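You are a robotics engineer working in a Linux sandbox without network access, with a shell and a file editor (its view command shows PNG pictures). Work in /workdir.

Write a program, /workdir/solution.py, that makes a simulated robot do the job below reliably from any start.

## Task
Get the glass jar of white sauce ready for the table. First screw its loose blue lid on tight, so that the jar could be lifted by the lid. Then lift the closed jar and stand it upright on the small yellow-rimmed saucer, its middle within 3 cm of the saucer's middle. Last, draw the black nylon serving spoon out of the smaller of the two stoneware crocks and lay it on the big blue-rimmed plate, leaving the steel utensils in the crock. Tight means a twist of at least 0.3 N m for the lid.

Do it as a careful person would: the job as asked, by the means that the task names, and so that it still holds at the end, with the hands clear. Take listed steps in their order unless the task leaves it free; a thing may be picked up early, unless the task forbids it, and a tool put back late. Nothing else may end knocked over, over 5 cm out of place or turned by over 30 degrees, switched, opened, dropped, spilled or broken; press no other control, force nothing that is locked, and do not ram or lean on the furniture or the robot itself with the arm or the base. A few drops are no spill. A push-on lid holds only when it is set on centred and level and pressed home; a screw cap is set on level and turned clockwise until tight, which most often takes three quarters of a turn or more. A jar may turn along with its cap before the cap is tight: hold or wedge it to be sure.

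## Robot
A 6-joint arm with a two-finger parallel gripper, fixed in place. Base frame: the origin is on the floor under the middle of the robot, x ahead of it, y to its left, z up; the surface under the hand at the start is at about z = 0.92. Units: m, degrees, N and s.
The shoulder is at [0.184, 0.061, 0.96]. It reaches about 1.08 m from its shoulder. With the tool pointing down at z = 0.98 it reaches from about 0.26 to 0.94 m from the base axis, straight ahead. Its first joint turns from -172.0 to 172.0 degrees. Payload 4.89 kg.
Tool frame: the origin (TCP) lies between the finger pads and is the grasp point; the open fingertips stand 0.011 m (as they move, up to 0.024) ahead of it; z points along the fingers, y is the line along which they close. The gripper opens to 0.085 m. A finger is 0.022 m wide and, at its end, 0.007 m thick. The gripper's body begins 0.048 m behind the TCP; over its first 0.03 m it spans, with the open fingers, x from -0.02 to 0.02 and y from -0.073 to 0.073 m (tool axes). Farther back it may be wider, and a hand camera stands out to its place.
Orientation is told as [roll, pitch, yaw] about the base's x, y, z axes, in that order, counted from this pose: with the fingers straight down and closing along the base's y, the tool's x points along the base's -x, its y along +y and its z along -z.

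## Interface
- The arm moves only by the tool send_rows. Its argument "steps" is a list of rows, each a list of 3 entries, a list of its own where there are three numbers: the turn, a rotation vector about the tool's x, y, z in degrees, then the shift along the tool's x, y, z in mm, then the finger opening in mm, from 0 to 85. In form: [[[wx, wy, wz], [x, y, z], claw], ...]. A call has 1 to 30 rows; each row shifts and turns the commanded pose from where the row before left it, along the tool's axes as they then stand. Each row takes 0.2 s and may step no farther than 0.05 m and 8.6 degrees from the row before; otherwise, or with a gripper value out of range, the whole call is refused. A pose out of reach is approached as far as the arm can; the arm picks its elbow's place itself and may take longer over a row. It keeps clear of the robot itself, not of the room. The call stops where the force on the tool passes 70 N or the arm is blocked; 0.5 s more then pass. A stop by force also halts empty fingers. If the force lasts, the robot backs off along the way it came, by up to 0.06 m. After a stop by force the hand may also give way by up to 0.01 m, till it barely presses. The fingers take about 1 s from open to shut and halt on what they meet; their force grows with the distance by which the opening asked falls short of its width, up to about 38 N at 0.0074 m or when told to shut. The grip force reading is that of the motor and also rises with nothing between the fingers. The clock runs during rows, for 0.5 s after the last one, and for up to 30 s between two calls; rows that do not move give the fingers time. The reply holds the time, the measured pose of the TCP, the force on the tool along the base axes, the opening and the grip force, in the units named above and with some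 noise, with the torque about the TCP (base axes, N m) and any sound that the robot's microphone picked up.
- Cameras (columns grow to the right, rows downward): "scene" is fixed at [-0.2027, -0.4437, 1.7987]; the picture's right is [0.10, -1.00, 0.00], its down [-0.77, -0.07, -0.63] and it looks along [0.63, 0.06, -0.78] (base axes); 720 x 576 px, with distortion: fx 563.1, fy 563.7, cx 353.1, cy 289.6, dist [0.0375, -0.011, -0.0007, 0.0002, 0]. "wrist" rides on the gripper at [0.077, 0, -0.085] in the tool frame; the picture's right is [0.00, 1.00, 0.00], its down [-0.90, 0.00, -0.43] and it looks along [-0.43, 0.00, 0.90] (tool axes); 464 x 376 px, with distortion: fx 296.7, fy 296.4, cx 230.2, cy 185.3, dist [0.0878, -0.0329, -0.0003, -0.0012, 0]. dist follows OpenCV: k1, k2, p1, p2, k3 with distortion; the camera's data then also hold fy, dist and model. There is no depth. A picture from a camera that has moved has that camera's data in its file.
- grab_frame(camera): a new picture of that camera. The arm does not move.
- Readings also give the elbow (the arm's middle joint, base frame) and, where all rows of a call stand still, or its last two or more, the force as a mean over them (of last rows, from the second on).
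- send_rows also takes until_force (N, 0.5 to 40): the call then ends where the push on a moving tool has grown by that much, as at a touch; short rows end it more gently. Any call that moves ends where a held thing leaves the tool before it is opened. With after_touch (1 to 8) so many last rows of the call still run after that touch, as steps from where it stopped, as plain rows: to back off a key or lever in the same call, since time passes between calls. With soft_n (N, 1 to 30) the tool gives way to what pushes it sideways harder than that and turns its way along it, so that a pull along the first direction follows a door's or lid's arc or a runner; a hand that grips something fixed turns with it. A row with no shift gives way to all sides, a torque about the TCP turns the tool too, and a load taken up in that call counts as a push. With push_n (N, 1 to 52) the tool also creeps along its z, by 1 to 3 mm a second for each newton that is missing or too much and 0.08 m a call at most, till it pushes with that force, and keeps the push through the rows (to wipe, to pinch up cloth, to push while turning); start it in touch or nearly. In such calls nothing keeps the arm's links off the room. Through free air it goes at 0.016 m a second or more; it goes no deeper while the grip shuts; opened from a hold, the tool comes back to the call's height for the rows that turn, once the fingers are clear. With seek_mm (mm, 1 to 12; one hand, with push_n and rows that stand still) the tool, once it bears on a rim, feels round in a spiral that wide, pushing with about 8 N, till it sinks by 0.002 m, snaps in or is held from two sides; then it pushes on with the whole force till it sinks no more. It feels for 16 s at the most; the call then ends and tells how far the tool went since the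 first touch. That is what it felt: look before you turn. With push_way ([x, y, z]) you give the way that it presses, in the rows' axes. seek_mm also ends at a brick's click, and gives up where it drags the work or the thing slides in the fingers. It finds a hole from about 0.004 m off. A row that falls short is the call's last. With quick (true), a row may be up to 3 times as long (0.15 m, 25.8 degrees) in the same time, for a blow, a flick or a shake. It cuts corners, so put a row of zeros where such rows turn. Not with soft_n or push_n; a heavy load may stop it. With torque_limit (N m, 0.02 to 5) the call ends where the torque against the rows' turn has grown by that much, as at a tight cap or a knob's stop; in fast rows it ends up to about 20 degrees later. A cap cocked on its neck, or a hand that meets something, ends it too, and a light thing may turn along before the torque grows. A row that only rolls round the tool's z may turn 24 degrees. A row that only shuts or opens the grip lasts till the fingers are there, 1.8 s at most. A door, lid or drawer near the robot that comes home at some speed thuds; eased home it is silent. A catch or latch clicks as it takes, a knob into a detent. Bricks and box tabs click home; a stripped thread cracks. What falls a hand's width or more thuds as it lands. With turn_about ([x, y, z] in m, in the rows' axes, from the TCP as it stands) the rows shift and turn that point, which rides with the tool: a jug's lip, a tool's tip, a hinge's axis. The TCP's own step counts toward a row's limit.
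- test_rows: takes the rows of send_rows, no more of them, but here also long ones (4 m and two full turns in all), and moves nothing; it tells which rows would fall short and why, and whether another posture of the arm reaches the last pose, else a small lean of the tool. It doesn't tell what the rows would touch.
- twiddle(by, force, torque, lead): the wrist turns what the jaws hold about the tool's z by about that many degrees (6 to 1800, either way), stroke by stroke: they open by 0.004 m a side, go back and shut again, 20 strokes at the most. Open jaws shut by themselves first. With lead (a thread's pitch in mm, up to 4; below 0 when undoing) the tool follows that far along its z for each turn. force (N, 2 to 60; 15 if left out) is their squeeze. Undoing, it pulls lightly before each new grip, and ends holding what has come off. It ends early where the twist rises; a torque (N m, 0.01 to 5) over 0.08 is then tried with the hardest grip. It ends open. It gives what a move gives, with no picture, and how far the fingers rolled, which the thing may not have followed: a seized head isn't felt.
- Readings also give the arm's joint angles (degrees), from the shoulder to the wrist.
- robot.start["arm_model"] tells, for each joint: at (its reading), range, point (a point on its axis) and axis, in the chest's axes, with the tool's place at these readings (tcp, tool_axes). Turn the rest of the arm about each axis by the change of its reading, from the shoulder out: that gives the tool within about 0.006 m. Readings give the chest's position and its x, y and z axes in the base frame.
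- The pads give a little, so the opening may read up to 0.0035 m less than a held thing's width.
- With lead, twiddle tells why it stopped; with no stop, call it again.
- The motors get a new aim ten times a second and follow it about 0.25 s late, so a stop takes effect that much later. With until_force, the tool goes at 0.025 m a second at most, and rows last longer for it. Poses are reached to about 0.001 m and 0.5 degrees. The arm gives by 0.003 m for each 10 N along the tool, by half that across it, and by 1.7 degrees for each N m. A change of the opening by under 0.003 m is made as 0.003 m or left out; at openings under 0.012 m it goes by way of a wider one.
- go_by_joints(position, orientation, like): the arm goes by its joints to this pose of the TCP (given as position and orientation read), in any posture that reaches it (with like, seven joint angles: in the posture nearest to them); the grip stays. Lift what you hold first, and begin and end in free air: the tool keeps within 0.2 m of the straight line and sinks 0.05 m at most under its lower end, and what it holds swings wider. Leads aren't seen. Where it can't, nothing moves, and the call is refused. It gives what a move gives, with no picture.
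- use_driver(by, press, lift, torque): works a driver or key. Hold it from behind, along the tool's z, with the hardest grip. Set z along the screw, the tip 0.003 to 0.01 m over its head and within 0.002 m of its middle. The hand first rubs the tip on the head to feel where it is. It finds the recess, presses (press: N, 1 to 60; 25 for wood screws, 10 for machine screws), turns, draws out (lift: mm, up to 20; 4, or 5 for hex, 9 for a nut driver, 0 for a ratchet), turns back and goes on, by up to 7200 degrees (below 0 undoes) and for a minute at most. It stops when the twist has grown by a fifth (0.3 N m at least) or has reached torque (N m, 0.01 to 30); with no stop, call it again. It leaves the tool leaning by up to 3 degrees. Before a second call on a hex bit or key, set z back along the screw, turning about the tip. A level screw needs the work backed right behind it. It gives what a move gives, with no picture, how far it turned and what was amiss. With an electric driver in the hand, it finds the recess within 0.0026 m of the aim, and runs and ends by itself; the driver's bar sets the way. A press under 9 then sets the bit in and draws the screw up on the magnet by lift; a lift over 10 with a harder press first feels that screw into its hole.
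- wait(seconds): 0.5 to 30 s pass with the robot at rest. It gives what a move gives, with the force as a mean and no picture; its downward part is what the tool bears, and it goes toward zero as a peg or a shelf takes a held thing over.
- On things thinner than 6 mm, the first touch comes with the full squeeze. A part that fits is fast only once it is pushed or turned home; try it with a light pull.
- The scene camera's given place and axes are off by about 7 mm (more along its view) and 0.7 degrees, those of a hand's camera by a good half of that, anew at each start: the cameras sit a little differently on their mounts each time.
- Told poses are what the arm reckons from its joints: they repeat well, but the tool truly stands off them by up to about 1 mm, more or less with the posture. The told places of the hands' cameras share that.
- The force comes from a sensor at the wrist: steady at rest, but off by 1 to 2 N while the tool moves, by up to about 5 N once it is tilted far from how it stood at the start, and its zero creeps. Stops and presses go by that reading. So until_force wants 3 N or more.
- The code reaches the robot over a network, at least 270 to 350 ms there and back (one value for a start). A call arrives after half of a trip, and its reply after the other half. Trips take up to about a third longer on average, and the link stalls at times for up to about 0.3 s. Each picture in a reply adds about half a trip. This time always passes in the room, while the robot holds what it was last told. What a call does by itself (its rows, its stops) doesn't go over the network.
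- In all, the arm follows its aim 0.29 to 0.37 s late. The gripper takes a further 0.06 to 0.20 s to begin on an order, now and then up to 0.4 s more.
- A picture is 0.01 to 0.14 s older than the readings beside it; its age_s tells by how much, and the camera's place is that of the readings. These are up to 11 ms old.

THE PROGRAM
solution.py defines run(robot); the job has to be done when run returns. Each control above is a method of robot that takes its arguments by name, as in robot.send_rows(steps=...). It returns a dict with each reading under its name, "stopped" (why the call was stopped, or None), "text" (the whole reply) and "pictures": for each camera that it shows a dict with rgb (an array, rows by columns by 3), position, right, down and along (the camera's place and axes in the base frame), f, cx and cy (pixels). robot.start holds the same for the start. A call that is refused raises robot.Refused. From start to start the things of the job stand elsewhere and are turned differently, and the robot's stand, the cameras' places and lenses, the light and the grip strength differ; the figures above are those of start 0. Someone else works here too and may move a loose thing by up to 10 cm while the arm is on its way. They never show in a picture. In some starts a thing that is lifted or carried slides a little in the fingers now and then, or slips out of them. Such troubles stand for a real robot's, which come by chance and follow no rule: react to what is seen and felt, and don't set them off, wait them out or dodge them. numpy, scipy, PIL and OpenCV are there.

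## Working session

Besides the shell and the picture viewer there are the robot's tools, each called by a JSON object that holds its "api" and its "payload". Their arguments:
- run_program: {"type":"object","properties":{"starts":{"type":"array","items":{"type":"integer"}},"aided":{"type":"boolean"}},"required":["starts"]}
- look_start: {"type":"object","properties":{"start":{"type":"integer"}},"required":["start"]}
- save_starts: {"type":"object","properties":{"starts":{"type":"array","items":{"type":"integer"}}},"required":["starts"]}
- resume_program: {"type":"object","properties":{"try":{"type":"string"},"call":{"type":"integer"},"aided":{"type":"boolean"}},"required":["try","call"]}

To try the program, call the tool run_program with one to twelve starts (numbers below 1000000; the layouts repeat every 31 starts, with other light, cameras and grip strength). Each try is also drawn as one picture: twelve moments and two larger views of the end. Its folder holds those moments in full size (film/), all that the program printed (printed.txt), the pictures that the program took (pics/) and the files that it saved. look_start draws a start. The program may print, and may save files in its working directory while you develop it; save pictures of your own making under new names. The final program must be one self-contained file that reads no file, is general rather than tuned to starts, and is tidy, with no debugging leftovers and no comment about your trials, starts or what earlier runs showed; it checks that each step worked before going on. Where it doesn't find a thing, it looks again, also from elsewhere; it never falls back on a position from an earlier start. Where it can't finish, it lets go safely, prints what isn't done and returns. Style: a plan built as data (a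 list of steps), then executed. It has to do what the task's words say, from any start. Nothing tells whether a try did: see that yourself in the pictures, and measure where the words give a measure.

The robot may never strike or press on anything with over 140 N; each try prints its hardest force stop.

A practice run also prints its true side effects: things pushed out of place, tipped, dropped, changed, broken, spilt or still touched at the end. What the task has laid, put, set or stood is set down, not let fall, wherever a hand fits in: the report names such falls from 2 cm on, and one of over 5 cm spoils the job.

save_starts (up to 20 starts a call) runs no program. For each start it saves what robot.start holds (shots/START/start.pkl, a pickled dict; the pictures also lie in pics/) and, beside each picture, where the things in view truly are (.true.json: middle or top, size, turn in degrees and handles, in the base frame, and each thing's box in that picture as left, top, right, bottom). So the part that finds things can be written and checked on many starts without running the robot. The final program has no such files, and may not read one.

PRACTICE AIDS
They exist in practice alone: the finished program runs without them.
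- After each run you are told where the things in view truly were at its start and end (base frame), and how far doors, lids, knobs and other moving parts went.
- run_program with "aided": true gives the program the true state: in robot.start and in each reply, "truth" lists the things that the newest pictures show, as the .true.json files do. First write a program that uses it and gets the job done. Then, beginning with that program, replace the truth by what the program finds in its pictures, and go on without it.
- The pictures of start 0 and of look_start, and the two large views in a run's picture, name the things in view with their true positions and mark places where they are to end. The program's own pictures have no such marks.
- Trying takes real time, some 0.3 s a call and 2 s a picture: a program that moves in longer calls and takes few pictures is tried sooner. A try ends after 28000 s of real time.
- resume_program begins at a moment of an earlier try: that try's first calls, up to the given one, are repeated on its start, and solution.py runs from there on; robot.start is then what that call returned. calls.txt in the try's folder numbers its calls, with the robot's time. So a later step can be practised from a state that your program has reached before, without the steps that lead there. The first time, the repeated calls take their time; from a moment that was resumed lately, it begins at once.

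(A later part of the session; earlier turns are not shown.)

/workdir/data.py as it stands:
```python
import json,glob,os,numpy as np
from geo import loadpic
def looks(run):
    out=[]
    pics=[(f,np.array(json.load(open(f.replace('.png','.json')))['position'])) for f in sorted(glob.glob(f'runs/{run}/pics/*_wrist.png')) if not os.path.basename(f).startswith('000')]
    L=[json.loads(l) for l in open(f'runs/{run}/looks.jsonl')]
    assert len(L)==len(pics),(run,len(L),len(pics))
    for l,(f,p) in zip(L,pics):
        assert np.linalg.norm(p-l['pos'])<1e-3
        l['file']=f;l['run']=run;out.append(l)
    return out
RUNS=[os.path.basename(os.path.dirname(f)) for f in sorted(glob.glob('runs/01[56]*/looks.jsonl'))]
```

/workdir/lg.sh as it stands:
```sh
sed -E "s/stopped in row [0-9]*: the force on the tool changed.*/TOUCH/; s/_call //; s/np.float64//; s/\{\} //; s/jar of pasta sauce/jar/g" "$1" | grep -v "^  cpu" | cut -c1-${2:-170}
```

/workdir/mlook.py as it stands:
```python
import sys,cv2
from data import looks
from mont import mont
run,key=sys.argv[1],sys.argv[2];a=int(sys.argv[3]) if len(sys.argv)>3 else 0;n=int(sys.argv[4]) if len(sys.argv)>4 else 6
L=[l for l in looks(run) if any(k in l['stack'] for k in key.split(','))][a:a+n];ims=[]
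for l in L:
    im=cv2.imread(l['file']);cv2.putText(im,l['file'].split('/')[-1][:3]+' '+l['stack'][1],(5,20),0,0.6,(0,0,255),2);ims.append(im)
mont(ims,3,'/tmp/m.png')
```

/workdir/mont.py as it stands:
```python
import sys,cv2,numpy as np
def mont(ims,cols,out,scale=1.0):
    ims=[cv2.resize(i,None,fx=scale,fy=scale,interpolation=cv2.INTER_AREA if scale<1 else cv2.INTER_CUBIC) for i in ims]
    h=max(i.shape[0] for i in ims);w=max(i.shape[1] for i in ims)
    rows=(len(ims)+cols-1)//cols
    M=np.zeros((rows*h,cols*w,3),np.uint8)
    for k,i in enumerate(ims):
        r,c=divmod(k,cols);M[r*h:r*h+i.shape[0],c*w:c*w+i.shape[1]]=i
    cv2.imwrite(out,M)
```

```bash
cd /workdir && ./lg.sh runs/031_start77/log.txt 150 | awk '/FORCED ASKEW/,0' | grep -vE "approach opt|  look" | head -34 | cut -c1-150; echo; ./lg.sh runs/031_start80/log.txt 130 | grep -E "hold|SETBACK|mount|'until_force': 4" | head -8; python3 mlook.py 031_start80 set_lid_on_jar 0 6
```

```text
FORCED ASKEW 0.0032503318482188705 -33.826478730803586
    1 t 116.2 p [0.44, -0.3861, 1.0996] F [0.4, 0.2, 0.2] Tz 0.02 w 0.0851 0.1 j7 6.6
    3 t 117.8 p [0.4396, -0.3858, 1.1299] F [0.4, 0.3, -0.3] Tz 0.0 w 0.0851 0.0 j7 6.6
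STEP screw the lid tight
    4 t 119.9 p [0.4642, -0.444, 1.1625] F [0.3, 0.2, -0.4] Tz 0.01 w 0.0851 0.0 j7 5.4
     moved lid [0.438, -0.388, 1.078] [0.443, -0.387, 1.08] 146.0 0
      locate LID_ON_JAR 0.80 [ 0.4439 -0.3868] err [0.9 0.2]
    8 t 123.5 p [0.444, -0.3866, 1.1141] F [0.3, 0.1, 0.7] Tz 0.01 w 0.0851 0.0 j7 -34.3
      locate LID_ON_JAR 0.81 [ 0.4471 -0.3891] err [ 4.1 -2.1]
    1 t 125.2 p [0.4462, -0.389, 1.114] F [0.1, 0.5, 0.1] Tz 0.02 w 0.0851 0.0 j7 -34.1
    {'until_force': 5} 30 t 131.7 p [0.4466, -0.3887, 1.0394] F [0.5, 0.1, 0.1] Tz 0.01 w 0.0851 0.1 j7 -34.1 TOUCH
    {'push_n': 46} 6 t 133.6 p [0.4477, -0.3894, 1.0391] F [-0.3, 2.5, 4.3] Tz 0.03 w 0.0851 0.1 j7 -33.9 stops so far: 1, the hardest at 70 N stopped
    {'push_n': 46} 3 t 135.1 p [0.4484, -0.3905, 1.039] F [0.1, 0.9, 1.9] Tz 0.02 w 0.0851 0.1 j7 -25.5 stops so far: 2, the hardest at 70 N stopped i
    {'push_n': 46} 3 t 136.7 p [0.4496, -0.3918, 1.0389] F [-1.7, -0.1, 36.0] Tz 0.14 w 0.0864 1.7 j7 -10.3 stops so far: 2, the hardest at 70 N
    {'push_n': 46} 3 t 138.4 p [0.4495, -0.3935, 1.0396] F [-2.1, 0.9, 5.1] Tz -0.02 w 0.0857 0.6 j7 2.7 stops so far: 3, the hardest at 70 N stopped 
    {'push_n': 46} 3 t 140.1 p [0.4502, -0.3944, 1.0393] F [-1.2, 1.0, 3.0] Tz 0.01 w 0.0851 0.1 j7 14.0 stops so far: 4, the hardest at 70 N stopped 
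    {'push_n': 46} 3 t 141.6 p [0.4511, -0.3954, 1.0388] F [1.1, 4.1, 40.0] Tz -0.45 w 0.0864 1.4 j7 29.0 stops so far: 4, the hardest at 70 N
    {'push_n': 46} 3 t 144.1 p [0.4526, -0.3976, 1.0399] F [-1.0, 1.2, 3.1] Tz -0.01 w 0.0851 0.2 j7 43.7 stops so far: 5, the hardest at 70 N stopped
    {'push_n': 46} 3 t 145.7 p [0.4524, -0.3987, 1.0401] F [-1.2, 1.6, 2.8] Tz 0.01 w 0.0851 0.4 j7 55.2 stops so far: 6, the hardest at 70 N stopped 
    {'push_n': 46} 3 t 147.4 p [0.4536, -0.4002, 1.039] F [-0.3, -2.5, 38.1] Tz 0.07 w 0.086 0.9 j7 70.1 stops so far: 6, the hardest at 70 N
    {'push_n': 46} 3 t 148.3 p [0.4542, -0.4007, 1.0398] F [-0.1, 0.9, 2.1] Tz 0.02 w 0.0851 0.1 j7 70.4 stops so far: 7, the hardest at 70 N stopped 
    {'push_n': 46} 3 t 149.9 p [0.4558, -0.4018, 1.039] F [3.9, -0.8, 38.1] Tz -0.28 w 0.086 1.5 j7 85.5 stops so far: 7, the hardest at 70 N
    {'push_n': 46} 3 t 151.5 p [0.4544, -0.403, 1.0388] F [-2.6, -3.4, 43.4] Tz -0.05 w 0.0864 2.5 j7 99.9 stops so far: 7, the hardest at 70 N
    {'push_n': 46} 3 t 154.2 p [0.4567, -0.4059, 1.0399] F [-0.3, -1.6, 8.7] Tz 0.08 w 0.0857 0.6 j7 114.2 stops so far: 8, the hardest at 70 N stoppe
    {'push_n': 46} 3 t 155.9 p [0.4572, -0.4067, 1.0401] F [-1.9, 0.7, 3.1] Tz 0.05 w 0.0851 0.2 j7 125.6 stops so far: 9, the hardest at 70 N stopped
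    {'push_n': 2} 6 t 158.0 p [0.4572, -0.4068, 1.0401] F [0.2, -0.5, 2.6] Tz 0.03 w 0.0851 0.0 j7 125.6 stops so far: 9, the hardest at 70 N
    6 t 160.2 p [0.4569, -0.4063, 1.1294] F [0.7, 0.3, -0.2] Tz 0.0 w 0.0851 0.1 j7 125.6 stops so far: 9, the hardest at 70 N
    5 t 162.5 p [0.3867, -0.3835, 1.1624] F [0.6, 0.1, -0.6] Tz 0.01 w 0.0851 0.0 j7 115.9 stops so far: 9, the hardest at 70 N
     moved jar [0.437, -0.387, 0.999] [0.468, -0.403, 0.999] 93.0 0
     moved lid [0.443, -0.387, 1.08] [0.464, -0.407, 1.081] 10.0 0
      locate LID_ON_JAR 0.80 [ 0.466  -0.4073] err [ 2.  -0.3]
    3 t 165.0 p [0.4057, -0.4012, 1.1624] F [-0.1, 0.4, -0.1] Tz 0.0 w 0.0851 0.1 j7 117.3 stops so far: 9, the hardest at 70 N
      locate LID_ON_JAR 0.80 [ 0.4649 -0.4083] err [ 0.9 -1.3]
    22 t 171.5 p [0.4646, -0.4079, 1.1136] F [-0.2, 0.1, 0.1] Tz 0.01 w 0.0851 0.1 j7 -33.2 stops so far: 9, the hardest at 70 N

      mount [1.1 4.  7.1] [-0.01  0.37 -0.18] err [ 0.2 -1.3]
      hold 0.81 [-0.  -1.1  1.9] err [-2.  -0.5 -0. ]
    {'until_force': 4} 15 t 168.0 p [0.3692, -0.5429, 1.0973] F [0.0, 0.1, 1.0] Tz 0.01 w 0.0591 27.1 j7 -7.6 TOUCH
SETBACK Setback('the lid does not show between the fingers')
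      hold 0.74 [-0.3 -0.7 -3.8] err [-2.1 -0.7  0.5]
    {'until_force': 4} 15 t 185.8 p [0.3699, -0.542, 1.0972] F [0.0, 0.1, 0.8] Tz 0.01 w 0.0591 26.8 j7 -7.5 TOUCH
SETBACK Setback('the lid does not show between the fingers')
      hold 0.74 [-0.5 -0.6 -4.2] err [-2.3 -0.1  0.1]
```

View /tmp/m.png

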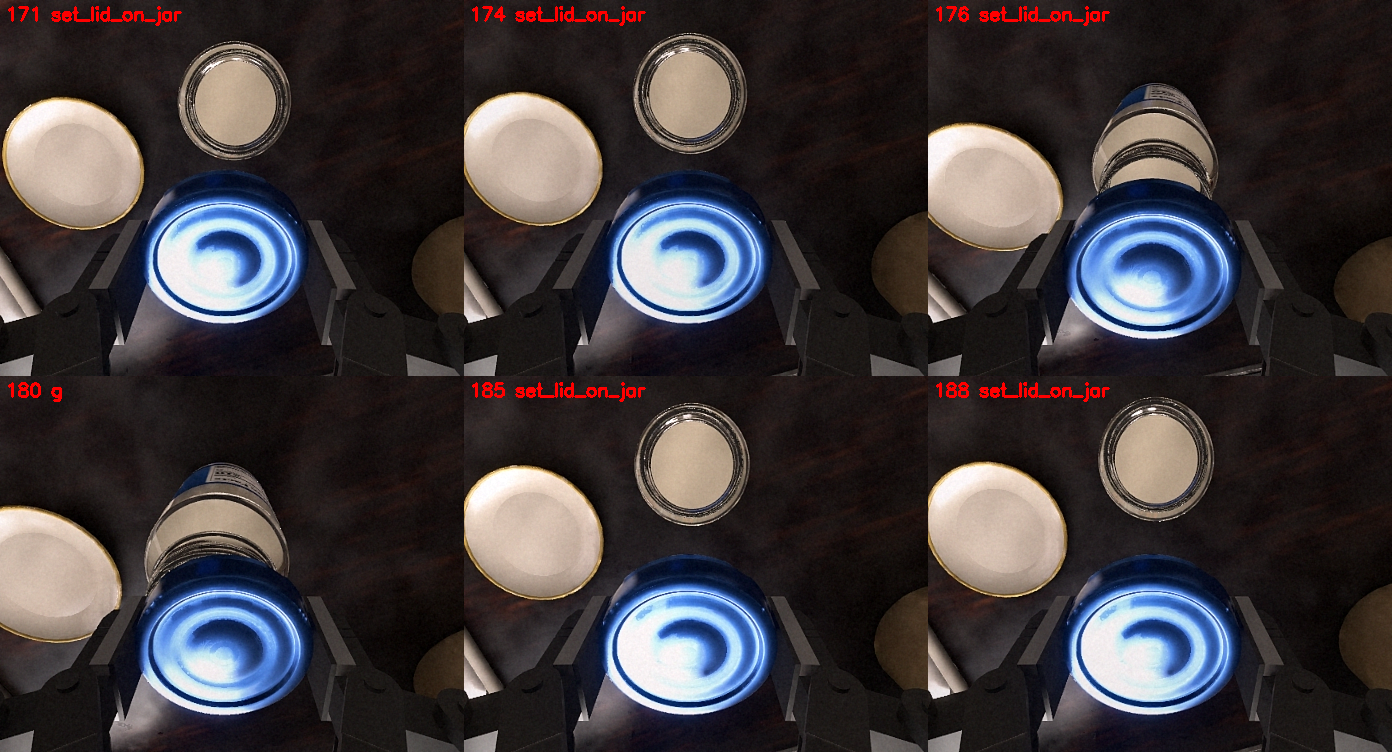

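```bash
cd /workdir && cat mk.sh && wc -l src/*.py && cat src/a_head.py
```

```text
#!/bin/bash
# usage: mk.sh stub|debug|final
cd /workdir
case $1 in
 drop) cat src/a_head.py src/b_vision.py src/c_job.py src/z_debug.py src/z_eyes.py src/z_drop.py > solution.py;;
 askew) cat src/a_head.py src/b_vision.py src/c_job.py src/z_debug.py src/z_eyes.py src/z_askew.py > solution.py;;
 debug) cat src/a_head.py src/b_vision.py src/c_job.py src/z_debug.py src/z_eyes.py > solution.py;;
 final) cat src/a_head.py src/b_vision.py src/c_job.py > solution.py;;
esac
python3 -c "import solution"
  359 src/a_head.py
   53 src/b_stub.py
  379 src/b_vision.py
  746 src/c_job.py
   12 src/z_askew.py
   46 src/z_debug.py
   15 src/z_drop.py
   56 src/z_eyes.py
 1666 total
"""Screw the lid on the sauce jar, stand the jar on the saucer, lay the black spoon on the plate.

All lengths are in metres and all angles in degrees, in the robot's base frame unless a name says
otherwise. The job is the list PLAN at the end of the file; run() works through it.
"""
from collections import Counter, namedtuple
from contextlib import suppress
from copy import copy

import cv2
import numpy as np
from scipy.fft import fft2, ifft2
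from scipy.ndimage import gaussian_filter, map_coordinates
from scipy.optimize import least_squares
from scipy.spatial.distance import cdist
from scipy.spatial.transform import Rotation

# ---------------------------------------------------------------- the things and the hand

COUNTER_Z = 0.92
LID_RADIUS, LID_HEIGHT = 0.0303, 0.014
JAR_RADIUS, JAR_HEIGHT, CLOSED_JAR_HEIGHT = 0.038, 0.158, 0.162
LID_RESTING_HEIGHT = 0.164              # top of a lid that sits on the neck, not yet screwed down
LID_PERCHED_HEIGHT = 0.172              # and of one that stands on the neck's rim, off centre
PLATE_FLOOR = 0.010
SPOON_LENGTH, SPOON_MIDDLE = 0.338, 0.125       # its middle lies this far from the middle of its bowl
BOWL_HALF = np.array([0.044, 0.0265, 0.0045])   # half length, width and thickness of the spoon's bowl
SHAFT_END, SHAFT_HALF, GRIP_HALF = 0.177, 0.0045, 0.0085        # its handle widens this far from the bowl
NECK = 0.055                            # the spoon is held this far from the middle of its bowl
SMALL_CROCK_HEIGHT, CROCK_FLOOR_RADIUS = 0.191, 0.052
WALL_GAP = 0.085                        # the crocks' middles stand at least this far before the wall
COUNTER_DEPTH = 0.58                    # and the counter reaches at least this far out from it
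MUGS_Z, MUGS_DEPTH = COUNTER_Z + 0.47, 0.13     # mugs hang on that wall from this height on

# The room that each thing takes up, as upright cylinders: (part, radius, bottom, top).
BULK = {
    "jar": [("jar", JAR_RADIUS, 0, 0.17)],
    "saucer": [("saucer", 0.07, 0, 0.019)],
    "plate": [("plate", 0.125, 0, 0.024)],
    "crock": [("crock", 0.068, 0, 0.195), ("utensils", 0.09, 0.19, 0.25), ("utensils", 0.12, 0.25, 0.32)],
    "big crock": [("big crock", 0.082, 0, 0.21), ("utensils", 0.12, 0.21, 0.35)],
}

OPEN, SHUT = 85, 0                      # finger openings, mm
PALM = 0.0475                           # the open hand bears on a lid this far behind the TCP
CAMERA_PLACE = np.array([0.077, 0.0, -0.085])
CAMERA_AXES = np.column_stack([[0, 1, 0], [-0.9035, 0, -0.4287], [-0.4287, 0, 0.9035]])
WORK_POSTURE = [-45, -5, 0, 80, 75, 90, 0]      # elbow up, wrist down, roll in mid range
TRAVEL_Z = COUNTER_Z + 0.210            # the hand and a held lid pass over the jar at this height
HIGH_Z = COUNTER_Z + 0.39               # and over the utensils in the crocks at this one

TIGHT = 0.38                            # N m; the 0.3 that is asked for, with a margin
PALM_PUSH = 46                          # N; keeps the jar from turning along up to about 0.55 N m

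UP = np.array([0.0, 0.0, 1.0])


class Setback(Exception):
    """A step did not work. `resume` names the step to go back to (default: the same one)."""

    def __init__(self, message, resume=None):
        super().__init__(message)
        self.resume = resume


class NoWay(Setback):
    """The arm cannot get there without coming too near to something."""


# ---------------------------------------------------------------- geometry

Pose = namedtuple("Pose", "p R")        # place of the TCP; the tool's axes as columns
TOOL_DOWN = np.diag([-1.0, 1.0, -1.0])


def unit(v):
    v = np.asarray(v, float)
    return v / np.linalg.norm(v)


def turn(axis, degrees):
    return cv2.Rodrigues(unit(axis) * np.radians(degrees))[0]


def angle_between(R1, R2):
    return np.degrees(Rotation.from_matrix(R1.T @ R2).magnitude())


def at(xy, z):
    return np.array([xy[0], xy[1], z], float)


def heading(degrees):
    return np.array([np.cos(np.radians(degrees)), np.sin(np.radians(degrees)), 0.0])


def bearing(v):
    return np.degrees(np.arctan2(v[1], v[0]))


def wrapped(degrees):
    return (degrees + 180) % 360 - 180


def gap(a, b):
    """Level distance between two places."""
    return float(np.hypot(a[0] - b[0], a[1] - b[1]))


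def basis(first, towards):
    """Right-handed axes: the first as given, the second as near to `towards` as it can be."""
    x = unit(first)
    y = unit(towards - x * (x @ towards))
    return np.column_stack([x, y, np.cross(x, y)])


def tool_axes(z, x_towards):
    return basis(z, x_towards)[:, [1, 2, 0]]


def down(side, lean=0):
    """Fingers down, with the hand's camera on the bearing `side`; a lean tips them towards that side."""
    return tool_axes(-UP, heading(side)) @ turn([0, 1, 0], lean)


def shifted(pose, shift):
    return Pose(pose.p + shift, pose.R)


def camera_at(place, R):
    return Pose(place - R @ CAMERA_PLACE, R)


def camera_over(xy, z, side, lean=10, roll=0):
    """The hand's camera straight above a place; the lean brings that place well into its picture."""
    return camera_at(at(xy, z), down(side, lean) @ turn([1, 0, 0], roll))


def camera_facing(place, target):
    """The hand's camera aimed at a target, hanging under the hand."""
    along, lower, right = basis(target - place, UP).T
    axes = np.column_stack([-right, lower, along])
    return camera_at(place, Rotation.from_matrix(axes @ CAMERA_AXES.T).as_matrix())


def backed(pose, distance):
    return shifted(pose, -distance * pose.R[:, 2])


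def at_height(pose, z):
    return Pose(at(pose.p, z), pose.R)


def raised(pose, z):
    return at_height(pose, max(pose.p[2], z))


def swung(pose, centre, R):
    return Pose(centre + R @ (pose.p - centre), R @ pose.R)


def line(start, goal, step=0.04, swing=8.0, long_way=False, around=None):
    """Poses on the way to the goal, each at most `step` and `swing` from the one before.

    The way is straight, or else an arc about the upright through the place `around`.
    """
    sweep, centre = 0.0, start.p
    if around is not None:
        sweep, centre = wrapped(bearing(goal.p - around) - bearing(start.p - around)), around
    goal = swung(goal, centre, turn(UP, -sweep))
    rotation = Rotation.from_matrix(start.R.T @ goal.R).as_rotvec()
    if long_way:
        rotation = rotation * (1 - 2 * np.pi / max(np.linalg.norm(rotation), 1e-6))
    shift = goal.p - start.p
    length = np.hypot(np.linalg.norm(shift), np.radians(sweep) * max(gap(start.p, centre), gap(goal.p, centre)))
    count = int(np.ceil(max(1, length / step, (np.degrees(np.linalg.norm(rotation)) + abs(sweep)) / swing)))
    return [swung(Pose(start.p + shift * t, start.R @ cv2.Rodrigues(rotation * t)[0]), centre, turn(UP, sweep * t))
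            for t in np.arange(1, count + 1) / count]


def polyline(poses, **pace):
    return [pose for a, b in zip(poses, poses[1:]) for pose in line(a, b, **pace)]


def beads(a, b, count, radius):
    """Balls (x, y, z, radius) along a rod."""
    return np.column_stack([np.linspace(a, b, count), np.full(count, radius)])


def seen_from(frame, pose):
    return Pose(frame.R.T @ (pose.p - frame.p), frame.R.T @ pose.R)


def placed(balls, pose):
    return np.column_stack([balls[:, :3] @ pose.R.T + pose.p, balls[:, 3]])


# ---------------------------------------------------------------- the arm

def fingertips(opening):
    """How far the fingertips stand ahead of the TCP at this opening (m)."""
    return float(np.interp(opening, [0, 0.02, 0.042, 0.06, 0.07, 0.085],
                           [0.024, 0.024, 0.022, 0.0187, 0.016, 0.011]))


def hand_balls(opening):
    """The two fingers (three each), the hand's body and its camera (the last two) as balls in the tool frame."""
    half = opening / 2
    finger = [(0, half + 0.004, 0.008, 0.012), (0, half + 0.012, -0.025, 0.018),
              (0, 0.04 + 0.3 * half, -0.065, 0.022)]
    body = [(0, 0, -0.09, 0.04), (0, 0, -0.14, 0.045), (0, 0, -0.19, 0.045),
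            (0.082, 0, -0.097, 0.028), (0.06, 0, -0.118, 0.02)]
    return np.array(finger + [(x, -y, z, r) for x, y, z, r in finger] + body)


class Linkage:
    """The arm's kinematics, to foresee reach, joint limits and where the links will be."""

    def __init__(self, start):
        model = start["arm_model"]
        origin, axes = np.array(start["chest position"]), np.array(start["chest axes"]).T
        self.zero = np.array(model["at"])
        self.low, self.high = np.array(model["range"]).T
        self.points = np.array(model["point"]) @ axes.T + origin
        self.axes = np.array(model["axis"]) @ axes.T
        self.tool = Pose(axes @ model["tcp"] + origin, axes @ np.array(model["tool_axes"]).T)
        self.foot = at(self.points[0], 0)

    def forward(self, joints):
        """The tool's pose, and a point and the direction of each joint's axis."""
        R, t, points, axes = np.eye(3), np.zeros(3), [], []
        for point, axis, angle in zip(self.points, self.axes, np.radians(joints - self.zero)):
            points.append(R @ point + t)
            axes.append(R @ axis)
            Q = cv2.Rodrigues(axes[-1] * angle)[0]
            R, t = Q @ R, Q @ (t - points[-1]) + points[-1]
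        return Pose(R @ self.tool.p + t, R @ self.tool.R), np.array(points), np.array(axes)

    def play(self, joints):
        """How far the joints are from their ends, and the wrist from flipping over (degrees)."""
        ends = np.minimum(joints - self.low, self.high - joints)[self.high > self.low]
        return min(ends.min(), 80 - abs(joints[5] - 90))

    def inverse(self, pose, joints):
        """Joint angles for the pose, near the given ones; None where it is out of reach."""
        joints = np.array(joints, float)
        for _ in range(40):
            now, points, axes = self.forward(joints)
            error = np.r_[pose.p - now.p, 0.3 * Rotation.from_matrix(pose.R @ now.R.T).as_rotvec()]
            if np.linalg.norm(error) < 1e-3:
                return joints if self.play(joints) > 0 else None
            J = np.vstack([np.cross(axes, now.p - points).T, 0.3 * axes.T])
            change = J.T @ np.linalg.solve(J @ J.T + 1e-4 * np.eye(6), error)
            joints += np.degrees(change) / max(1.0, np.abs(change).max() / 0.3)
        return None

    def balls(self, joints):
        """The column and long links, and the wrist, as balls."""
        _, points, axes = self.forward(np.array(joints, float))
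        shoulder, elbow, wrist1, wrist2, wrist3 = points[2:]
        across = axes[1]
        links = np.vstack([beads(points[0] - 0.15 * UP, points[0], 3, 0.08),
                           beads(shoulder, elbow, 9, 0.062),
                           beads(elbow - 0.13 * across, wrist1, 9, 0.05)])
        wrist = np.vstack([beads(wrist1 - 0.02 * across, wrist2, 4, 0.05), beads(wrist2, wrist3, 3, 0.05)])
        return links, wrist


class Arm:
    """Sends poses to the robot as rows and keeps track of the commanded pose and the readings."""

    def __init__(self, robot):
        self.robot = robot
        self.linkage = Linkage(robot.start)
        self.reading = robot.start
        self.aim = self.pose
        self.opening = round(min(OPEN, 1000 * self.width))

    @property
    def pose(self):
        R = Rotation.from_euler("xyz", self.reading["orientation"], degrees=True).as_matrix()
        return Pose(np.array(self.reading["position"]), R @ TOOL_DOWN)

    @property
    def joints(self):
        return np.array(self.reading["joint angles"])

    @property
    def width(self):
        return self.reading["gripper_width"]

    @property
    def twist(self):
        """The torque against a clockwise turn of the downward tool (N m)."""
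        return self.reading["ft_torque"][2]

    def _call(self, rows, aim, **options):
        self.reading = self.robot.send_rows(steps=rows, **options)
        pose = self.pose
        stopped = self.reading["stopped"]
        give = 0.002 + 0.0004 * np.linalg.norm(self.reading["force"])
        near = np.linalg.norm(pose.p - aim.p) < give and not stopped and "push_n" not in options
        self.aim = Pose(aim.p if near else pose.p, aim.R if angle_between(aim.R, pose.R) < 0.9 else pose.R)
        if stopped and "left the tool" in stopped and self.opening == SHUT:
            raise Setback("the held thing slipped out of the fingers")
        return stopped

    def _rows(self, poses):
        return [[Rotation.from_matrix(last.R.T @ pose.R).as_rotvec(degrees=True).tolist(),
                 (1000 * last.R.T @ (pose.p - last.p)).tolist(), self.opening]
                for last, pose in zip([self.aim] + poses, poses)]

    def can_follow(self, poses):
        """Whether the robot finds these poses within reach and clear of its own body."""
        some = [poses[k] for k in np.linspace(0, len(poses) - 1, min(len(poses), 30)).round().astype(int)]
        return "row" not in str(self.robot.test_rows(steps=self._rows(some)).get("would fall short"))

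    def send(self, poses, **options):
        """Go through the poses; gives the reason where the robot stopped short of the last."""
        for first in range(0, len(poses), 30):
            some = poses[first:first + 30]
            stopped = self._call(self._rows(some), some[-1], **options)
            if stopped:
                return stopped
        return None

    def follow(self, poses):
        stopped = self.send(poses)
        if stopped or np.linalg.norm(self.pose.p - poses[-1].p) > 0.008:
            raise Setback(f"the arm did not get where it was sent ({stopped or 'it fell short'})")

    def go(self, goal, **pace):
        self.follow(line(self.aim, goal, **pace))

    def feel(self, shift, force, step=0.003):
        """Move by at most `shift` until something pushes back; tells whether it did."""
        return bool(self.send(line(self.aim, shifted(self.aim, shift), step), until_force=force))

    def press(self, push, degrees=0.0, rows=6, **options):
        """Push along the tool's z while rolling round it (clockwise, seen from above)."""
        aim = Pose(self.aim.p, self.aim.R @ turn(UP, degrees))
        return self._call([[[0, 0, degrees / rows], [0, 0, 0], self.opening]] * rows, aim, push_n=push, **options)

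    def fingers(self, opening):
        self.opening = opening
        self._call([[[0, 0, 0], [0, 0, 0], opening]], self.aim)

    def burden(self):
        """The weight that the resting tool bears (N)."""
        self.reading = self.robot.wait(seconds=1.0)
        return -self.reading["force"][2]

    def change_posture(self, goal, joints):
        angles = Rotation.from_matrix(goal.R @ TOOL_DOWN).as_euler("xyz", degrees=True)
        self.reading = self.robot.go_by_joints(position=goal.p.tolist(), orientation=angles.tolist(),
                                               like=[float(j) for j in joints])
        self.aim = self.pose
```

```bash
cd /workdir && sed -n 1,420p src/c_job.py
```

```text
# ---------------------------------------------------------------- moving about the room

SPARE = 0.03                            # a way that keeps this clear of everything is good enough
SLIGHT_RISK = 0.3                       # a less handy way has to be safer by this much
NO_LOAD = np.zeros((0, 4))
YAWS = sorted(range(-160, 181, 20), key=abs)

# Sweeps of the counter: how far out, how sure a find has to be, and each picture's bearing and lean.
SWEEPS = [(0.62, 0.6, [(28, -7), (0, -7), (-28, -7), (-12, -28), (12, -28)]),
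          (0.62, 0.55, [(56, -7), (14, 10), (-14, 10), (-56, -7)]),
          (0.75, LIKELY, [(offset, -7) for offset in (-70, -42, -14, 14, 42, 70)])]


class Job:
    """What the steps share: the arm, the camera, where things were last seen and what is held."""

    def __init__(self, robot):
        self.arm = Arm(robot)
        self.camera = Camera(robot, self.arm)
        self.foot = self.arm.linkage.foot
        scene = robot.start["pictures"]["scene"]
        watched = scene["position"] + scene["along"] * (COUNTER_Z - scene["position"][2]) / scene["along"][2]
        self.work_bearing = bearing(watched - self.foot)
        self.places, self.crock_views = {}, []
        self.held, self.load, self.taken_at = None, NO_LOAD, None
        self.spoon = None               # the spoon's pose in the tool frame, once it has been taken

    def side(self):
        """The bearing on which the hand's camera stands now."""
        return bearing(self.arm.aim.R[:, 0])

    def sides(self, near=None):
        """Bearings for the hand's camera, the handiest first."""
        first = self.side() if near is None else bearing(self.foot - near)
        return [first + offset for offset in YAWS]

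    def wall(self):
        """A place on the wall behind the crocks, and the way out from it."""
        crock = self.places["crock"]
        out = unit(np.cross(UP, self.places["big crock"] - crock))
        out *= np.sign(out @ (self.foot - crock))
        return crock - WALL_GAP * out, out

    def room_gap(self, balls, ignore):
        """How near the balls come to the things in the room."""
        p, least = balls[:, :3], np.full(len(balls), np.inf)
        for name, place in self.places.items():
            for part, radius, bottom, top in BULK.get(name, ()):
                if part not in ignore:
                    aside = np.hypot(*(p - place)[:, :2].T) - radius
                    over = np.maximum(p[:, 2] - COUNTER_Z - top, COUNTER_Z + bottom - p[:, 2])
                    outside = np.hypot(np.maximum(aside, 0), np.maximum(over, 0))
                    least = np.minimum(least, outside + np.minimum(np.maximum(aside, over), 0))
        if "crock" in self.places and "big crock" in self.places:
            place, out = self.wall()
            before = (p - place) @ out
            least = np.minimum(least, np.minimum(before, np.maximum(before - MUGS_DEPTH, MUGS_Z - p[:, 2])))
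        return np.min(least - balls[:, 3])

    def free_round(self, place):
        """How far the counter is bare round a place on it."""
        wall, out = self.wall()
        return min(self.room_gap(np.array([[*at(place, COUNTER_Z + 0.005), 0]]), ()),
                   COUNTER_DEPTH - (place - wall) @ out)

    def room(self, pose, joints, ignore):
        """The least gap that arm, hand and load keep at a pose; a joint near its end counts as a small gap."""
        links, wrist = self.arm.linkage.balls(joints)
        carried = placed(self.load, pose)
        hand = placed(hand_balls(self.arm.opening / 1000), pose)
        to_links = cdist(carried[:, :3], links[:, :3]) - carried[:, 3:] - links[:, 3]
        to_counter = np.min(np.vstack([hand[6:], wrist]) @ [0, 0, 1, -1]) - COUNTER_Z
        return min(self.room_gap(np.vstack([hand, wrist, links, carried]), ignore), to_links.min(initial=np.inf),
                   3 * to_counter, SPARE * self.arm.linkage.play(joints) / 12)

    def risk(self, poses, joints, ignore, limit, least_room=0.0):
        """How much the poses eat into the spare room (counted up to the limit), and the joints at the last."""
        total = 0.0
        for pose in poses:
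            joints = self.arm.linkage.inverse(pose, joints)
            room = -np.inf if joints is None else self.room(pose, joints, ignore)
            total += max(0.0, 1 - room / SPARE) ** 2
            if room < least_room or total >= limit:
                return np.inf, None
        return total, joints

    def routes(self, goal):
        """Ways to the goal: over the jar, high over the crocks, low under the robot's head, or direct.

        Where there is no room to turn the long spoon on the way, it goes over the goal first and turns there.
        """
        start, slow = self.arm.aim, dict(step=0.02, swing=5.0) if self.held else {}
        vias = [(raised(start, z), raised(goal, z)) for z in (TRAVEL_Z, TRAVEL_Z + 0.04, HIGH_Z)]
        vias += [(at_height(start, TRAVEL_Z), at_height(goal, TRAVEL_Z)), (start, goal)]
        for first, second in vias[-1:] if self.held == "jar" else vias:
            for long_way in (False, True):
                yield (line(start, first, **slow) + line(first, second, long_way=long_way, around=self.foot, **slow)
                       + line(second, goal, **slow))
        if self.held == "spoon":
            for first, second in vias[:3]:
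                yield polyline([start, first, Pose(second.p, first.R), second, goal], **slow)

    def approach(self, options, ignore=(), ignore_there=()):
        """Go to the first pose of the safest option (each a list of poses to come); gives its number."""
        arm, best, choice = self.arm, np.inf, None
        least_room = min(0.0, self.room(arm.aim, arm.joints, ignore) - 0.004)
        for number, poses in enumerate(options):
            work = polyline(poses)
            for route in self.routes(poses[0]):
                on_way, joints = self.risk(route, arm.joints, ignore, best, least_room)
                if joints is None:
                    continue
                there, joints = self.risk(work, joints, ignore + ignore_there, best)
                if joints is None:
                    break
                if on_way + there < best and arm.can_follow(route + work):
                    best, choice = on_way + there - SLIGHT_RISK, (number, route)
                if best <= there:
                    break
            if best <= 0:
                break
        if choice is None:
            raise NoWay("there is no clear way for the arm")
        arm.follow(choice[1])
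        return choice[0]

    def rise(self):
        """Straight up to the travelling height, or as far as the arm reaches."""
        arm = self.arm
        for _ in range(2):
            way = line(arm.aim, raised(arm.aim, TRAVEL_Z), step=0.015)
            joints = [arm.linkage.inverse(pose, arm.joints) for pose in way]
            if not arm.send([pose for pose, q in zip(way, joints) if q is not None and arm.linkage.play(q) > 6]):
                break

    def grip(self, name, widths, load):
        """Shut the fingers and check that they have met a thing of the right width."""
        self.arm.fingers(SHUT)
        if not widths[0] < self.arm.width < widths[1]:
            raise Setback(f"the fingers did not get hold of the {name}")
        self.held, self.load, self.taken_at = name, load, self.arm.pose

    def release(self, *openings):
        for opening in openings or (OPEN,):
            self.arm.fingers(opening)
        self.held, self.load = None, NO_LOAD

    # ------------------------------------------------------------ looking for things

    def survey(self, shapes, crocks_too=False):
        """Sweep the counter with the hand's camera, ever wider, until all these things are found."""
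        views, missing = [], dict(shapes)
        for reach, needed, stands in SWEEPS:
            for offset, lean in stands:
                spot = self.foot + reach * heading(self.work_bearing + offset)
                with suppress(Setback):
                    self.approach([[camera_over(spot + 0.33 * heading(side), COUNTER_Z + 0.47, side, lean)]
                                   for side in self.sides(spot)[:9]])
                    views.append(self.camera.look(self.load))
            if crocks_too and not self.note_crocks(views):
                continue
            crocks_too, crocks = False, [self.places["crock"], self.places["big crock"]]
            for name, shape in list(missing.items()):
                place = find_thing(shape, views, self.foot, crocks, needed)
                if place is not None:
                    self.places[name] = place
                    del missing[name]
            if not missing:
                return
        raise Setback("could not find the " + ("crocks" if crocks_too else ", the ".join(missing)))

    def note_crocks(self, views):
        found = find_crocks(views, self.foot)
        if found:
            self.places.update(found)
            self.crock_views = views
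        return bool(found)

    def where(self, name, shape):
        if name not in self.places:
            self.survey({name: shape})
        return self.places[name]

    def sight(self, name, shape, stands, within=0.008, **planning):
        """Find a thing afresh from a stand over it; follow it, or look round, if it has been moved.

        `stands` gives the options for looking at a place. The result is the last picture.
        """
        offsets = [0.09 * heading(self.side() + angle) for angle in (180, 0, 90, 270)]
        place = self.where(name, shape)
        for _ in range(8):
            self.approach(stands(place), **planning)
            view = self.camera.look(self.load)
            found = locate(shape, [view], self.places[name])
            if found is not None:
                self.places[name] = found
                if gap(found, place) < within:
                    return view
                place = found
            elif offsets:
                place = self.places[name] + offsets.pop(0)
            else:
                break
        del self.places[name]
        raise Setback(f"the {name} is not where it was")

    def sight_from_above(self, name, shape, within):
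        def stands(place):
            return [[camera_over(place + short * heading(side), COUNTER_Z + 0.34, side, lean)]
                    for short, lean in ((0, 10), (0.12, -10), (0.22, -20)) for side in self.sides()]

        return self.sight(name, shape, stands, within)

    def confirm(self, name, shape):
        """A last look before the hand closes in: the thing has to be where it was. Gives picture and place."""
        view = self.camera.look(self.load)
        found = locate(shape, [view], self.places[name])
        if found is None or gap(found, self.places[name]) > 0.009:
            raise Setback(f"the {name} has been moved")
        return view, found


# ---------------------------------------------------------------- the steps

LID_WIDTHS, HANDLE_WIDTHS = (0.054, 0.066), (0.0012, 0.02)
LID_LOAD = np.array([[0, 0, 0.01, 0.033]])
JAR_LOAD = beads(-0.01 * UP, -0.115 * UP, 5, 0.042)
SPOON_LOAD = np.vstack([beads([-0.02, 0, 0], [0.02, 0, 0], 2, 0.027),
                        beads([-0.05, 0, 0], [BOWL_HALF[0] - SPOON_LENGTH, 0, 0], 12, 0.012)])
# The lid has about a millimetre of play on the neck: where it meets the rim, it is tried close by.
SEEKING = [0 * UP] + [0.0013 * heading(angle) for angle in (0, 120, 240, 60, 180, 300)]
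NUDGE, STROKES = 15, (13, 8, 4)         # the lid is turned by nudges, so many in one go as there is room for
MOST_TURNING = 580
JAR_LIFT = 0.038


def look_around(job):
    arm = job.arm
    job.release()
    if arm.linkage.inverse(arm.pose, arm.joints) is None or not 0 < arm.joints[3] < 180:
        way = job.work_bearing
        arm.change_posture(Pose(at(job.foot + 0.46 * heading(way), COUNTER_Z + 0.35), down(way + 180)),
                           [way - 17] + WORK_POSTURE[1:])
    job.survey({"plate": PLATE, "saucer": SAUCER, "jar": JAR, "lid": LID}, crocks_too=True)


def calibrate_camera(job):
    """Look at the lid from all round, which shows how the camera sits on the hand."""
    views = [job.sight_from_above("lid", LID, within=0.03)]
    lid = job.places["lid"]
    for offset, z, lean, roll in ((110, 0.36, 22, 14), (-110, 0.31, 14, -14)):
        job.approach([[camera_over(lid, COUNTER_Z + z, side + offset, lean, roll)] for side in job.sides(lid)])
        views.append(job.camera.look())
    job.approach([[Pose(at(lid, COUNTER_Z + 0.05), down(side))] for side in job.sides(lid)])
    views.append(job.camera.look())
    job.places["lid"] = job.camera.calibrate(views, lid)
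    job.note_crocks(job.crock_views)


def dishes_under_lid(job):
    return tuple(name for name in ("plate", "saucer")
                 if gap(job.places["lid"], job.places[name]) < BULK[name][0][1] + LID_RADIUS - 0.005)


def take_lid(job, leans=(0,)):
    """Take the lid from above, with the fingertips just clear of what it lies on."""
    arm, grasp_z = job.arm, COUNTER_Z + fingertips(2 * LID_RADIUS) + 0.002
    dishes = dishes_under_lid(job)

    def stands(place):
        return [[Pose(at(place, z), down(side, lean)) for z in (COUNTER_Z + 0.06, grasp_z)]
                for lean in leans for side in job.sides(place)]

    arm.fingers(76)
    job.sight("lid", LID, stands, within=0.01, ignore=dishes)
    arm.go(Pose(at(job.places["lid"], COUNTER_Z + 0.05), arm.aim.R))
    if arm.feel((grasp_z - arm.aim.p[2]) * UP, force=5):
        if arm.pose.p[2] > grasp_z + (0.025 if dishes else 0.004):
            raise Setback("the fingers came down on something")
        arm.go(shifted(arm.pose, 0.005 * UP))
    job.grip("lid", LID_WIDTHS, LID_LOAD)


def barest_spot(job):
    """Where the counter is barest, among the things of the job and well out from the wall."""
    wall, out = job.wall()
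    spots = grid(np.mean([job.places[name] for name in ("plate", "saucer", "jar")], 0), 0.22, 0.02)
    return max(spots[(spots - wall) @ out > 0.33], key=job.free_round)


def set_lid_aside(job):
    arm, spot = job.arm, barest_spot(job)
    job.approach([[Pose(at(spot, COUNTER_Z + 0.06), turn(UP, yaw) @ arm.aim.R)] for yaw in YAWS])
    arm.feel(-0.05 * UP, force=4)
    job.release(76)
    job.places["lid"] = spot
    job.rise()


def move_lid_into_open(job):
    arm, stand = job.arm, job.arm.aim
    take_lid(job, leans=(0, -15, -30, -45))
    arm.go(at_height(arm.aim, COUNTER_Z + 0.065), step=0.015)
    with suppress(NoWay):
        job.approach([[stand]], ignore=dishes_under_lid(job))
    set_lid_aside(job)


def lid_lies_open(job):
    """Touch the middle of the lid with the shut fingers: they go deeper if its hollow side is up."""
    arm, lid, top = job.arm, job.places["lid"], COUNTER_Z + LID_HEIGHT + fingertips(0)
    arm.fingers(4)
    job.approach([[Pose(at(lid, z), down(side)) for z in (top + 0.015, top - 0.007)] for side in job.sides(lid)])
    met = arm.feel(-0.022 * UP, force=3, step=0.002)
    arm.go(at_height(arm.aim, top + 0.02))
    job.release()
    if not met:
        job.confirm("lid", LID)
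    return not met


def turn_lid_over(job):
    """Tip the lid onto its edge, then drag that edge over the counter so that it swivels on in the fingers."""
    arm, hold = job.arm, np.array([0.007, 0, 0.014])

    def tipping(side, last_lean):
        way = [(0, 0.009, -40), (0, 0.05, -40), (0.02, 0.05, last_lean), (0.02, 0.03, last_lean),
               (0.005, 0.025, last_lean), (-0.02, 0.02, last_lean)]
        return [Pose(at(job.places["lid"] + ahead * heading(side), COUNTER_Z + z) - down(side, lean) @ hold,
                     down(side, lean)) for ahead, z, lean in way]

    plans = [tipping(side, lean) for lean in (65, 55) for side in job.sides()]
    poses = plans[job.approach([[shifted(plan[0], 0.05 * UP)] + plan for plan in plans])]
    job.confirm("lid", LID)
    arm.go(poses[0], step=0.008)
    job.grip("lid", LID_WIDTHS, LID_LOAD)
    arm.follow(polyline(poses, step=0.006, swing=6))
    job.release(72)
    job.rise()


def have_lid_top_up(job):
    """A lid that has fallen may lie on a dish, in a tight corner, or on its top."""
    for _ in range(6):
        job.sight_from_above("lid", LID, within=0.03)
        with suppress(NoWay):
            if not dishes_under_lid(job):
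                if not lid_lies_open(job):
                    return
                if job.free_round(job.places["lid"]) > LID_RADIUS + 0.05:
                    turn_lid_over(job)
                    continue
        move_lid_into_open(job)
    raise Setback("the lid does not lie top up on the counter")


def pick_up_lid(job):
    try:
        take_lid(job)
    except NoWay:
        move_lid_into_open(job)
        raise
    job.rise()


def set_lid_on_jar(job):
    """First touch the jar's rim off centre: the lid is seated once it goes well deeper than that."""
    arm, rim_z = job.arm, COUNTER_Z + LID_PERCHED_HEIGHT

    def stands(place):
        return [[camera_over(place, COUNTER_Z + 0.33, side), Pose(at(place, rim_z + 0.027), down(side)),
                 Pose(at(place, rim_z - 0.008), down(side))] for side in job.sides()]

    def over_jar(height):
        R = down(job.side())
        return Pose(at(job.places["jar"], rim_z + height) - R @ hold, R)

    def touch(height, aside):
        above = shifted(over_jar(height), aside)
        arm.follow(polyline([arm.aim, raised(arm.aim, above.p[2]), above], step=0.01))
        if not arm.feel(-(height + 0.015) * UP, force=4, step=0.002):
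            raise Setback("the lid did not meet the jar")
        return arm.pose.p[2]

    job.sight("jar", JAR, stands, within=0.02, ignore=("jar",))
    hold = lid_in_hand(job.sight("jar", JAR_MOUTH, stands, within=0.004, ignore=("jar",)))
    arm.go(over_jar(0.027), step=0.02)
    job.confirm("jar", JAR)
    perched = touch(0.014, 0.005 * arm.aim.R[:, 1])
    hold = lid_in_hand(job.camera.look(), depth=perched - rim_z)
    if not any(touch(0.004, aside) < perched - 0.005 for aside in SEEKING):
        raise Setback("the lid does not go over the jar's neck", resume=have_lid_top_up)
    if gap(lid_in_hand(job.camera.look(), depth=hold[2]), hold) > 0.0028:
        raise Setback("the lid has slid in the fingers")
    job.release()
    job.places["lid"] = job.places["jar"]
    job.rise()


def reach_round_lid(job, options):
    """Bring the open hand over the lid on the jar, ready for the best of the options; gives its poses.

    `options` gives the lists of poses to choose from for a jar at a place.
    """
    try:
        job.sight_from_above("jar", LID_ON_JAR, within=0.006)
    except Setback:
        job.sight_from_above("jar", JAR, within=0.02)
        raise Setback("the lid is not on the jar", resume=have_lid_top_up) from None
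    jar, above = job.places["jar"], COUNTER_Z + LID_RESTING_HEIGHT + 0.03
    plans = options(jar)
    poses = plans[job.approach([[at_height(plan[0], above)] + plan for plan in plans], ignore=("jar", "saucer"))]
    seen = job.confirm("jar", LID_ON_JAR)[1]
    if gap(seen, jar) > 0.0025:
        job.places["jar"] = seen
        job.arm.go(shifted(job.arm.aim, seen - jar))
    return poses
```

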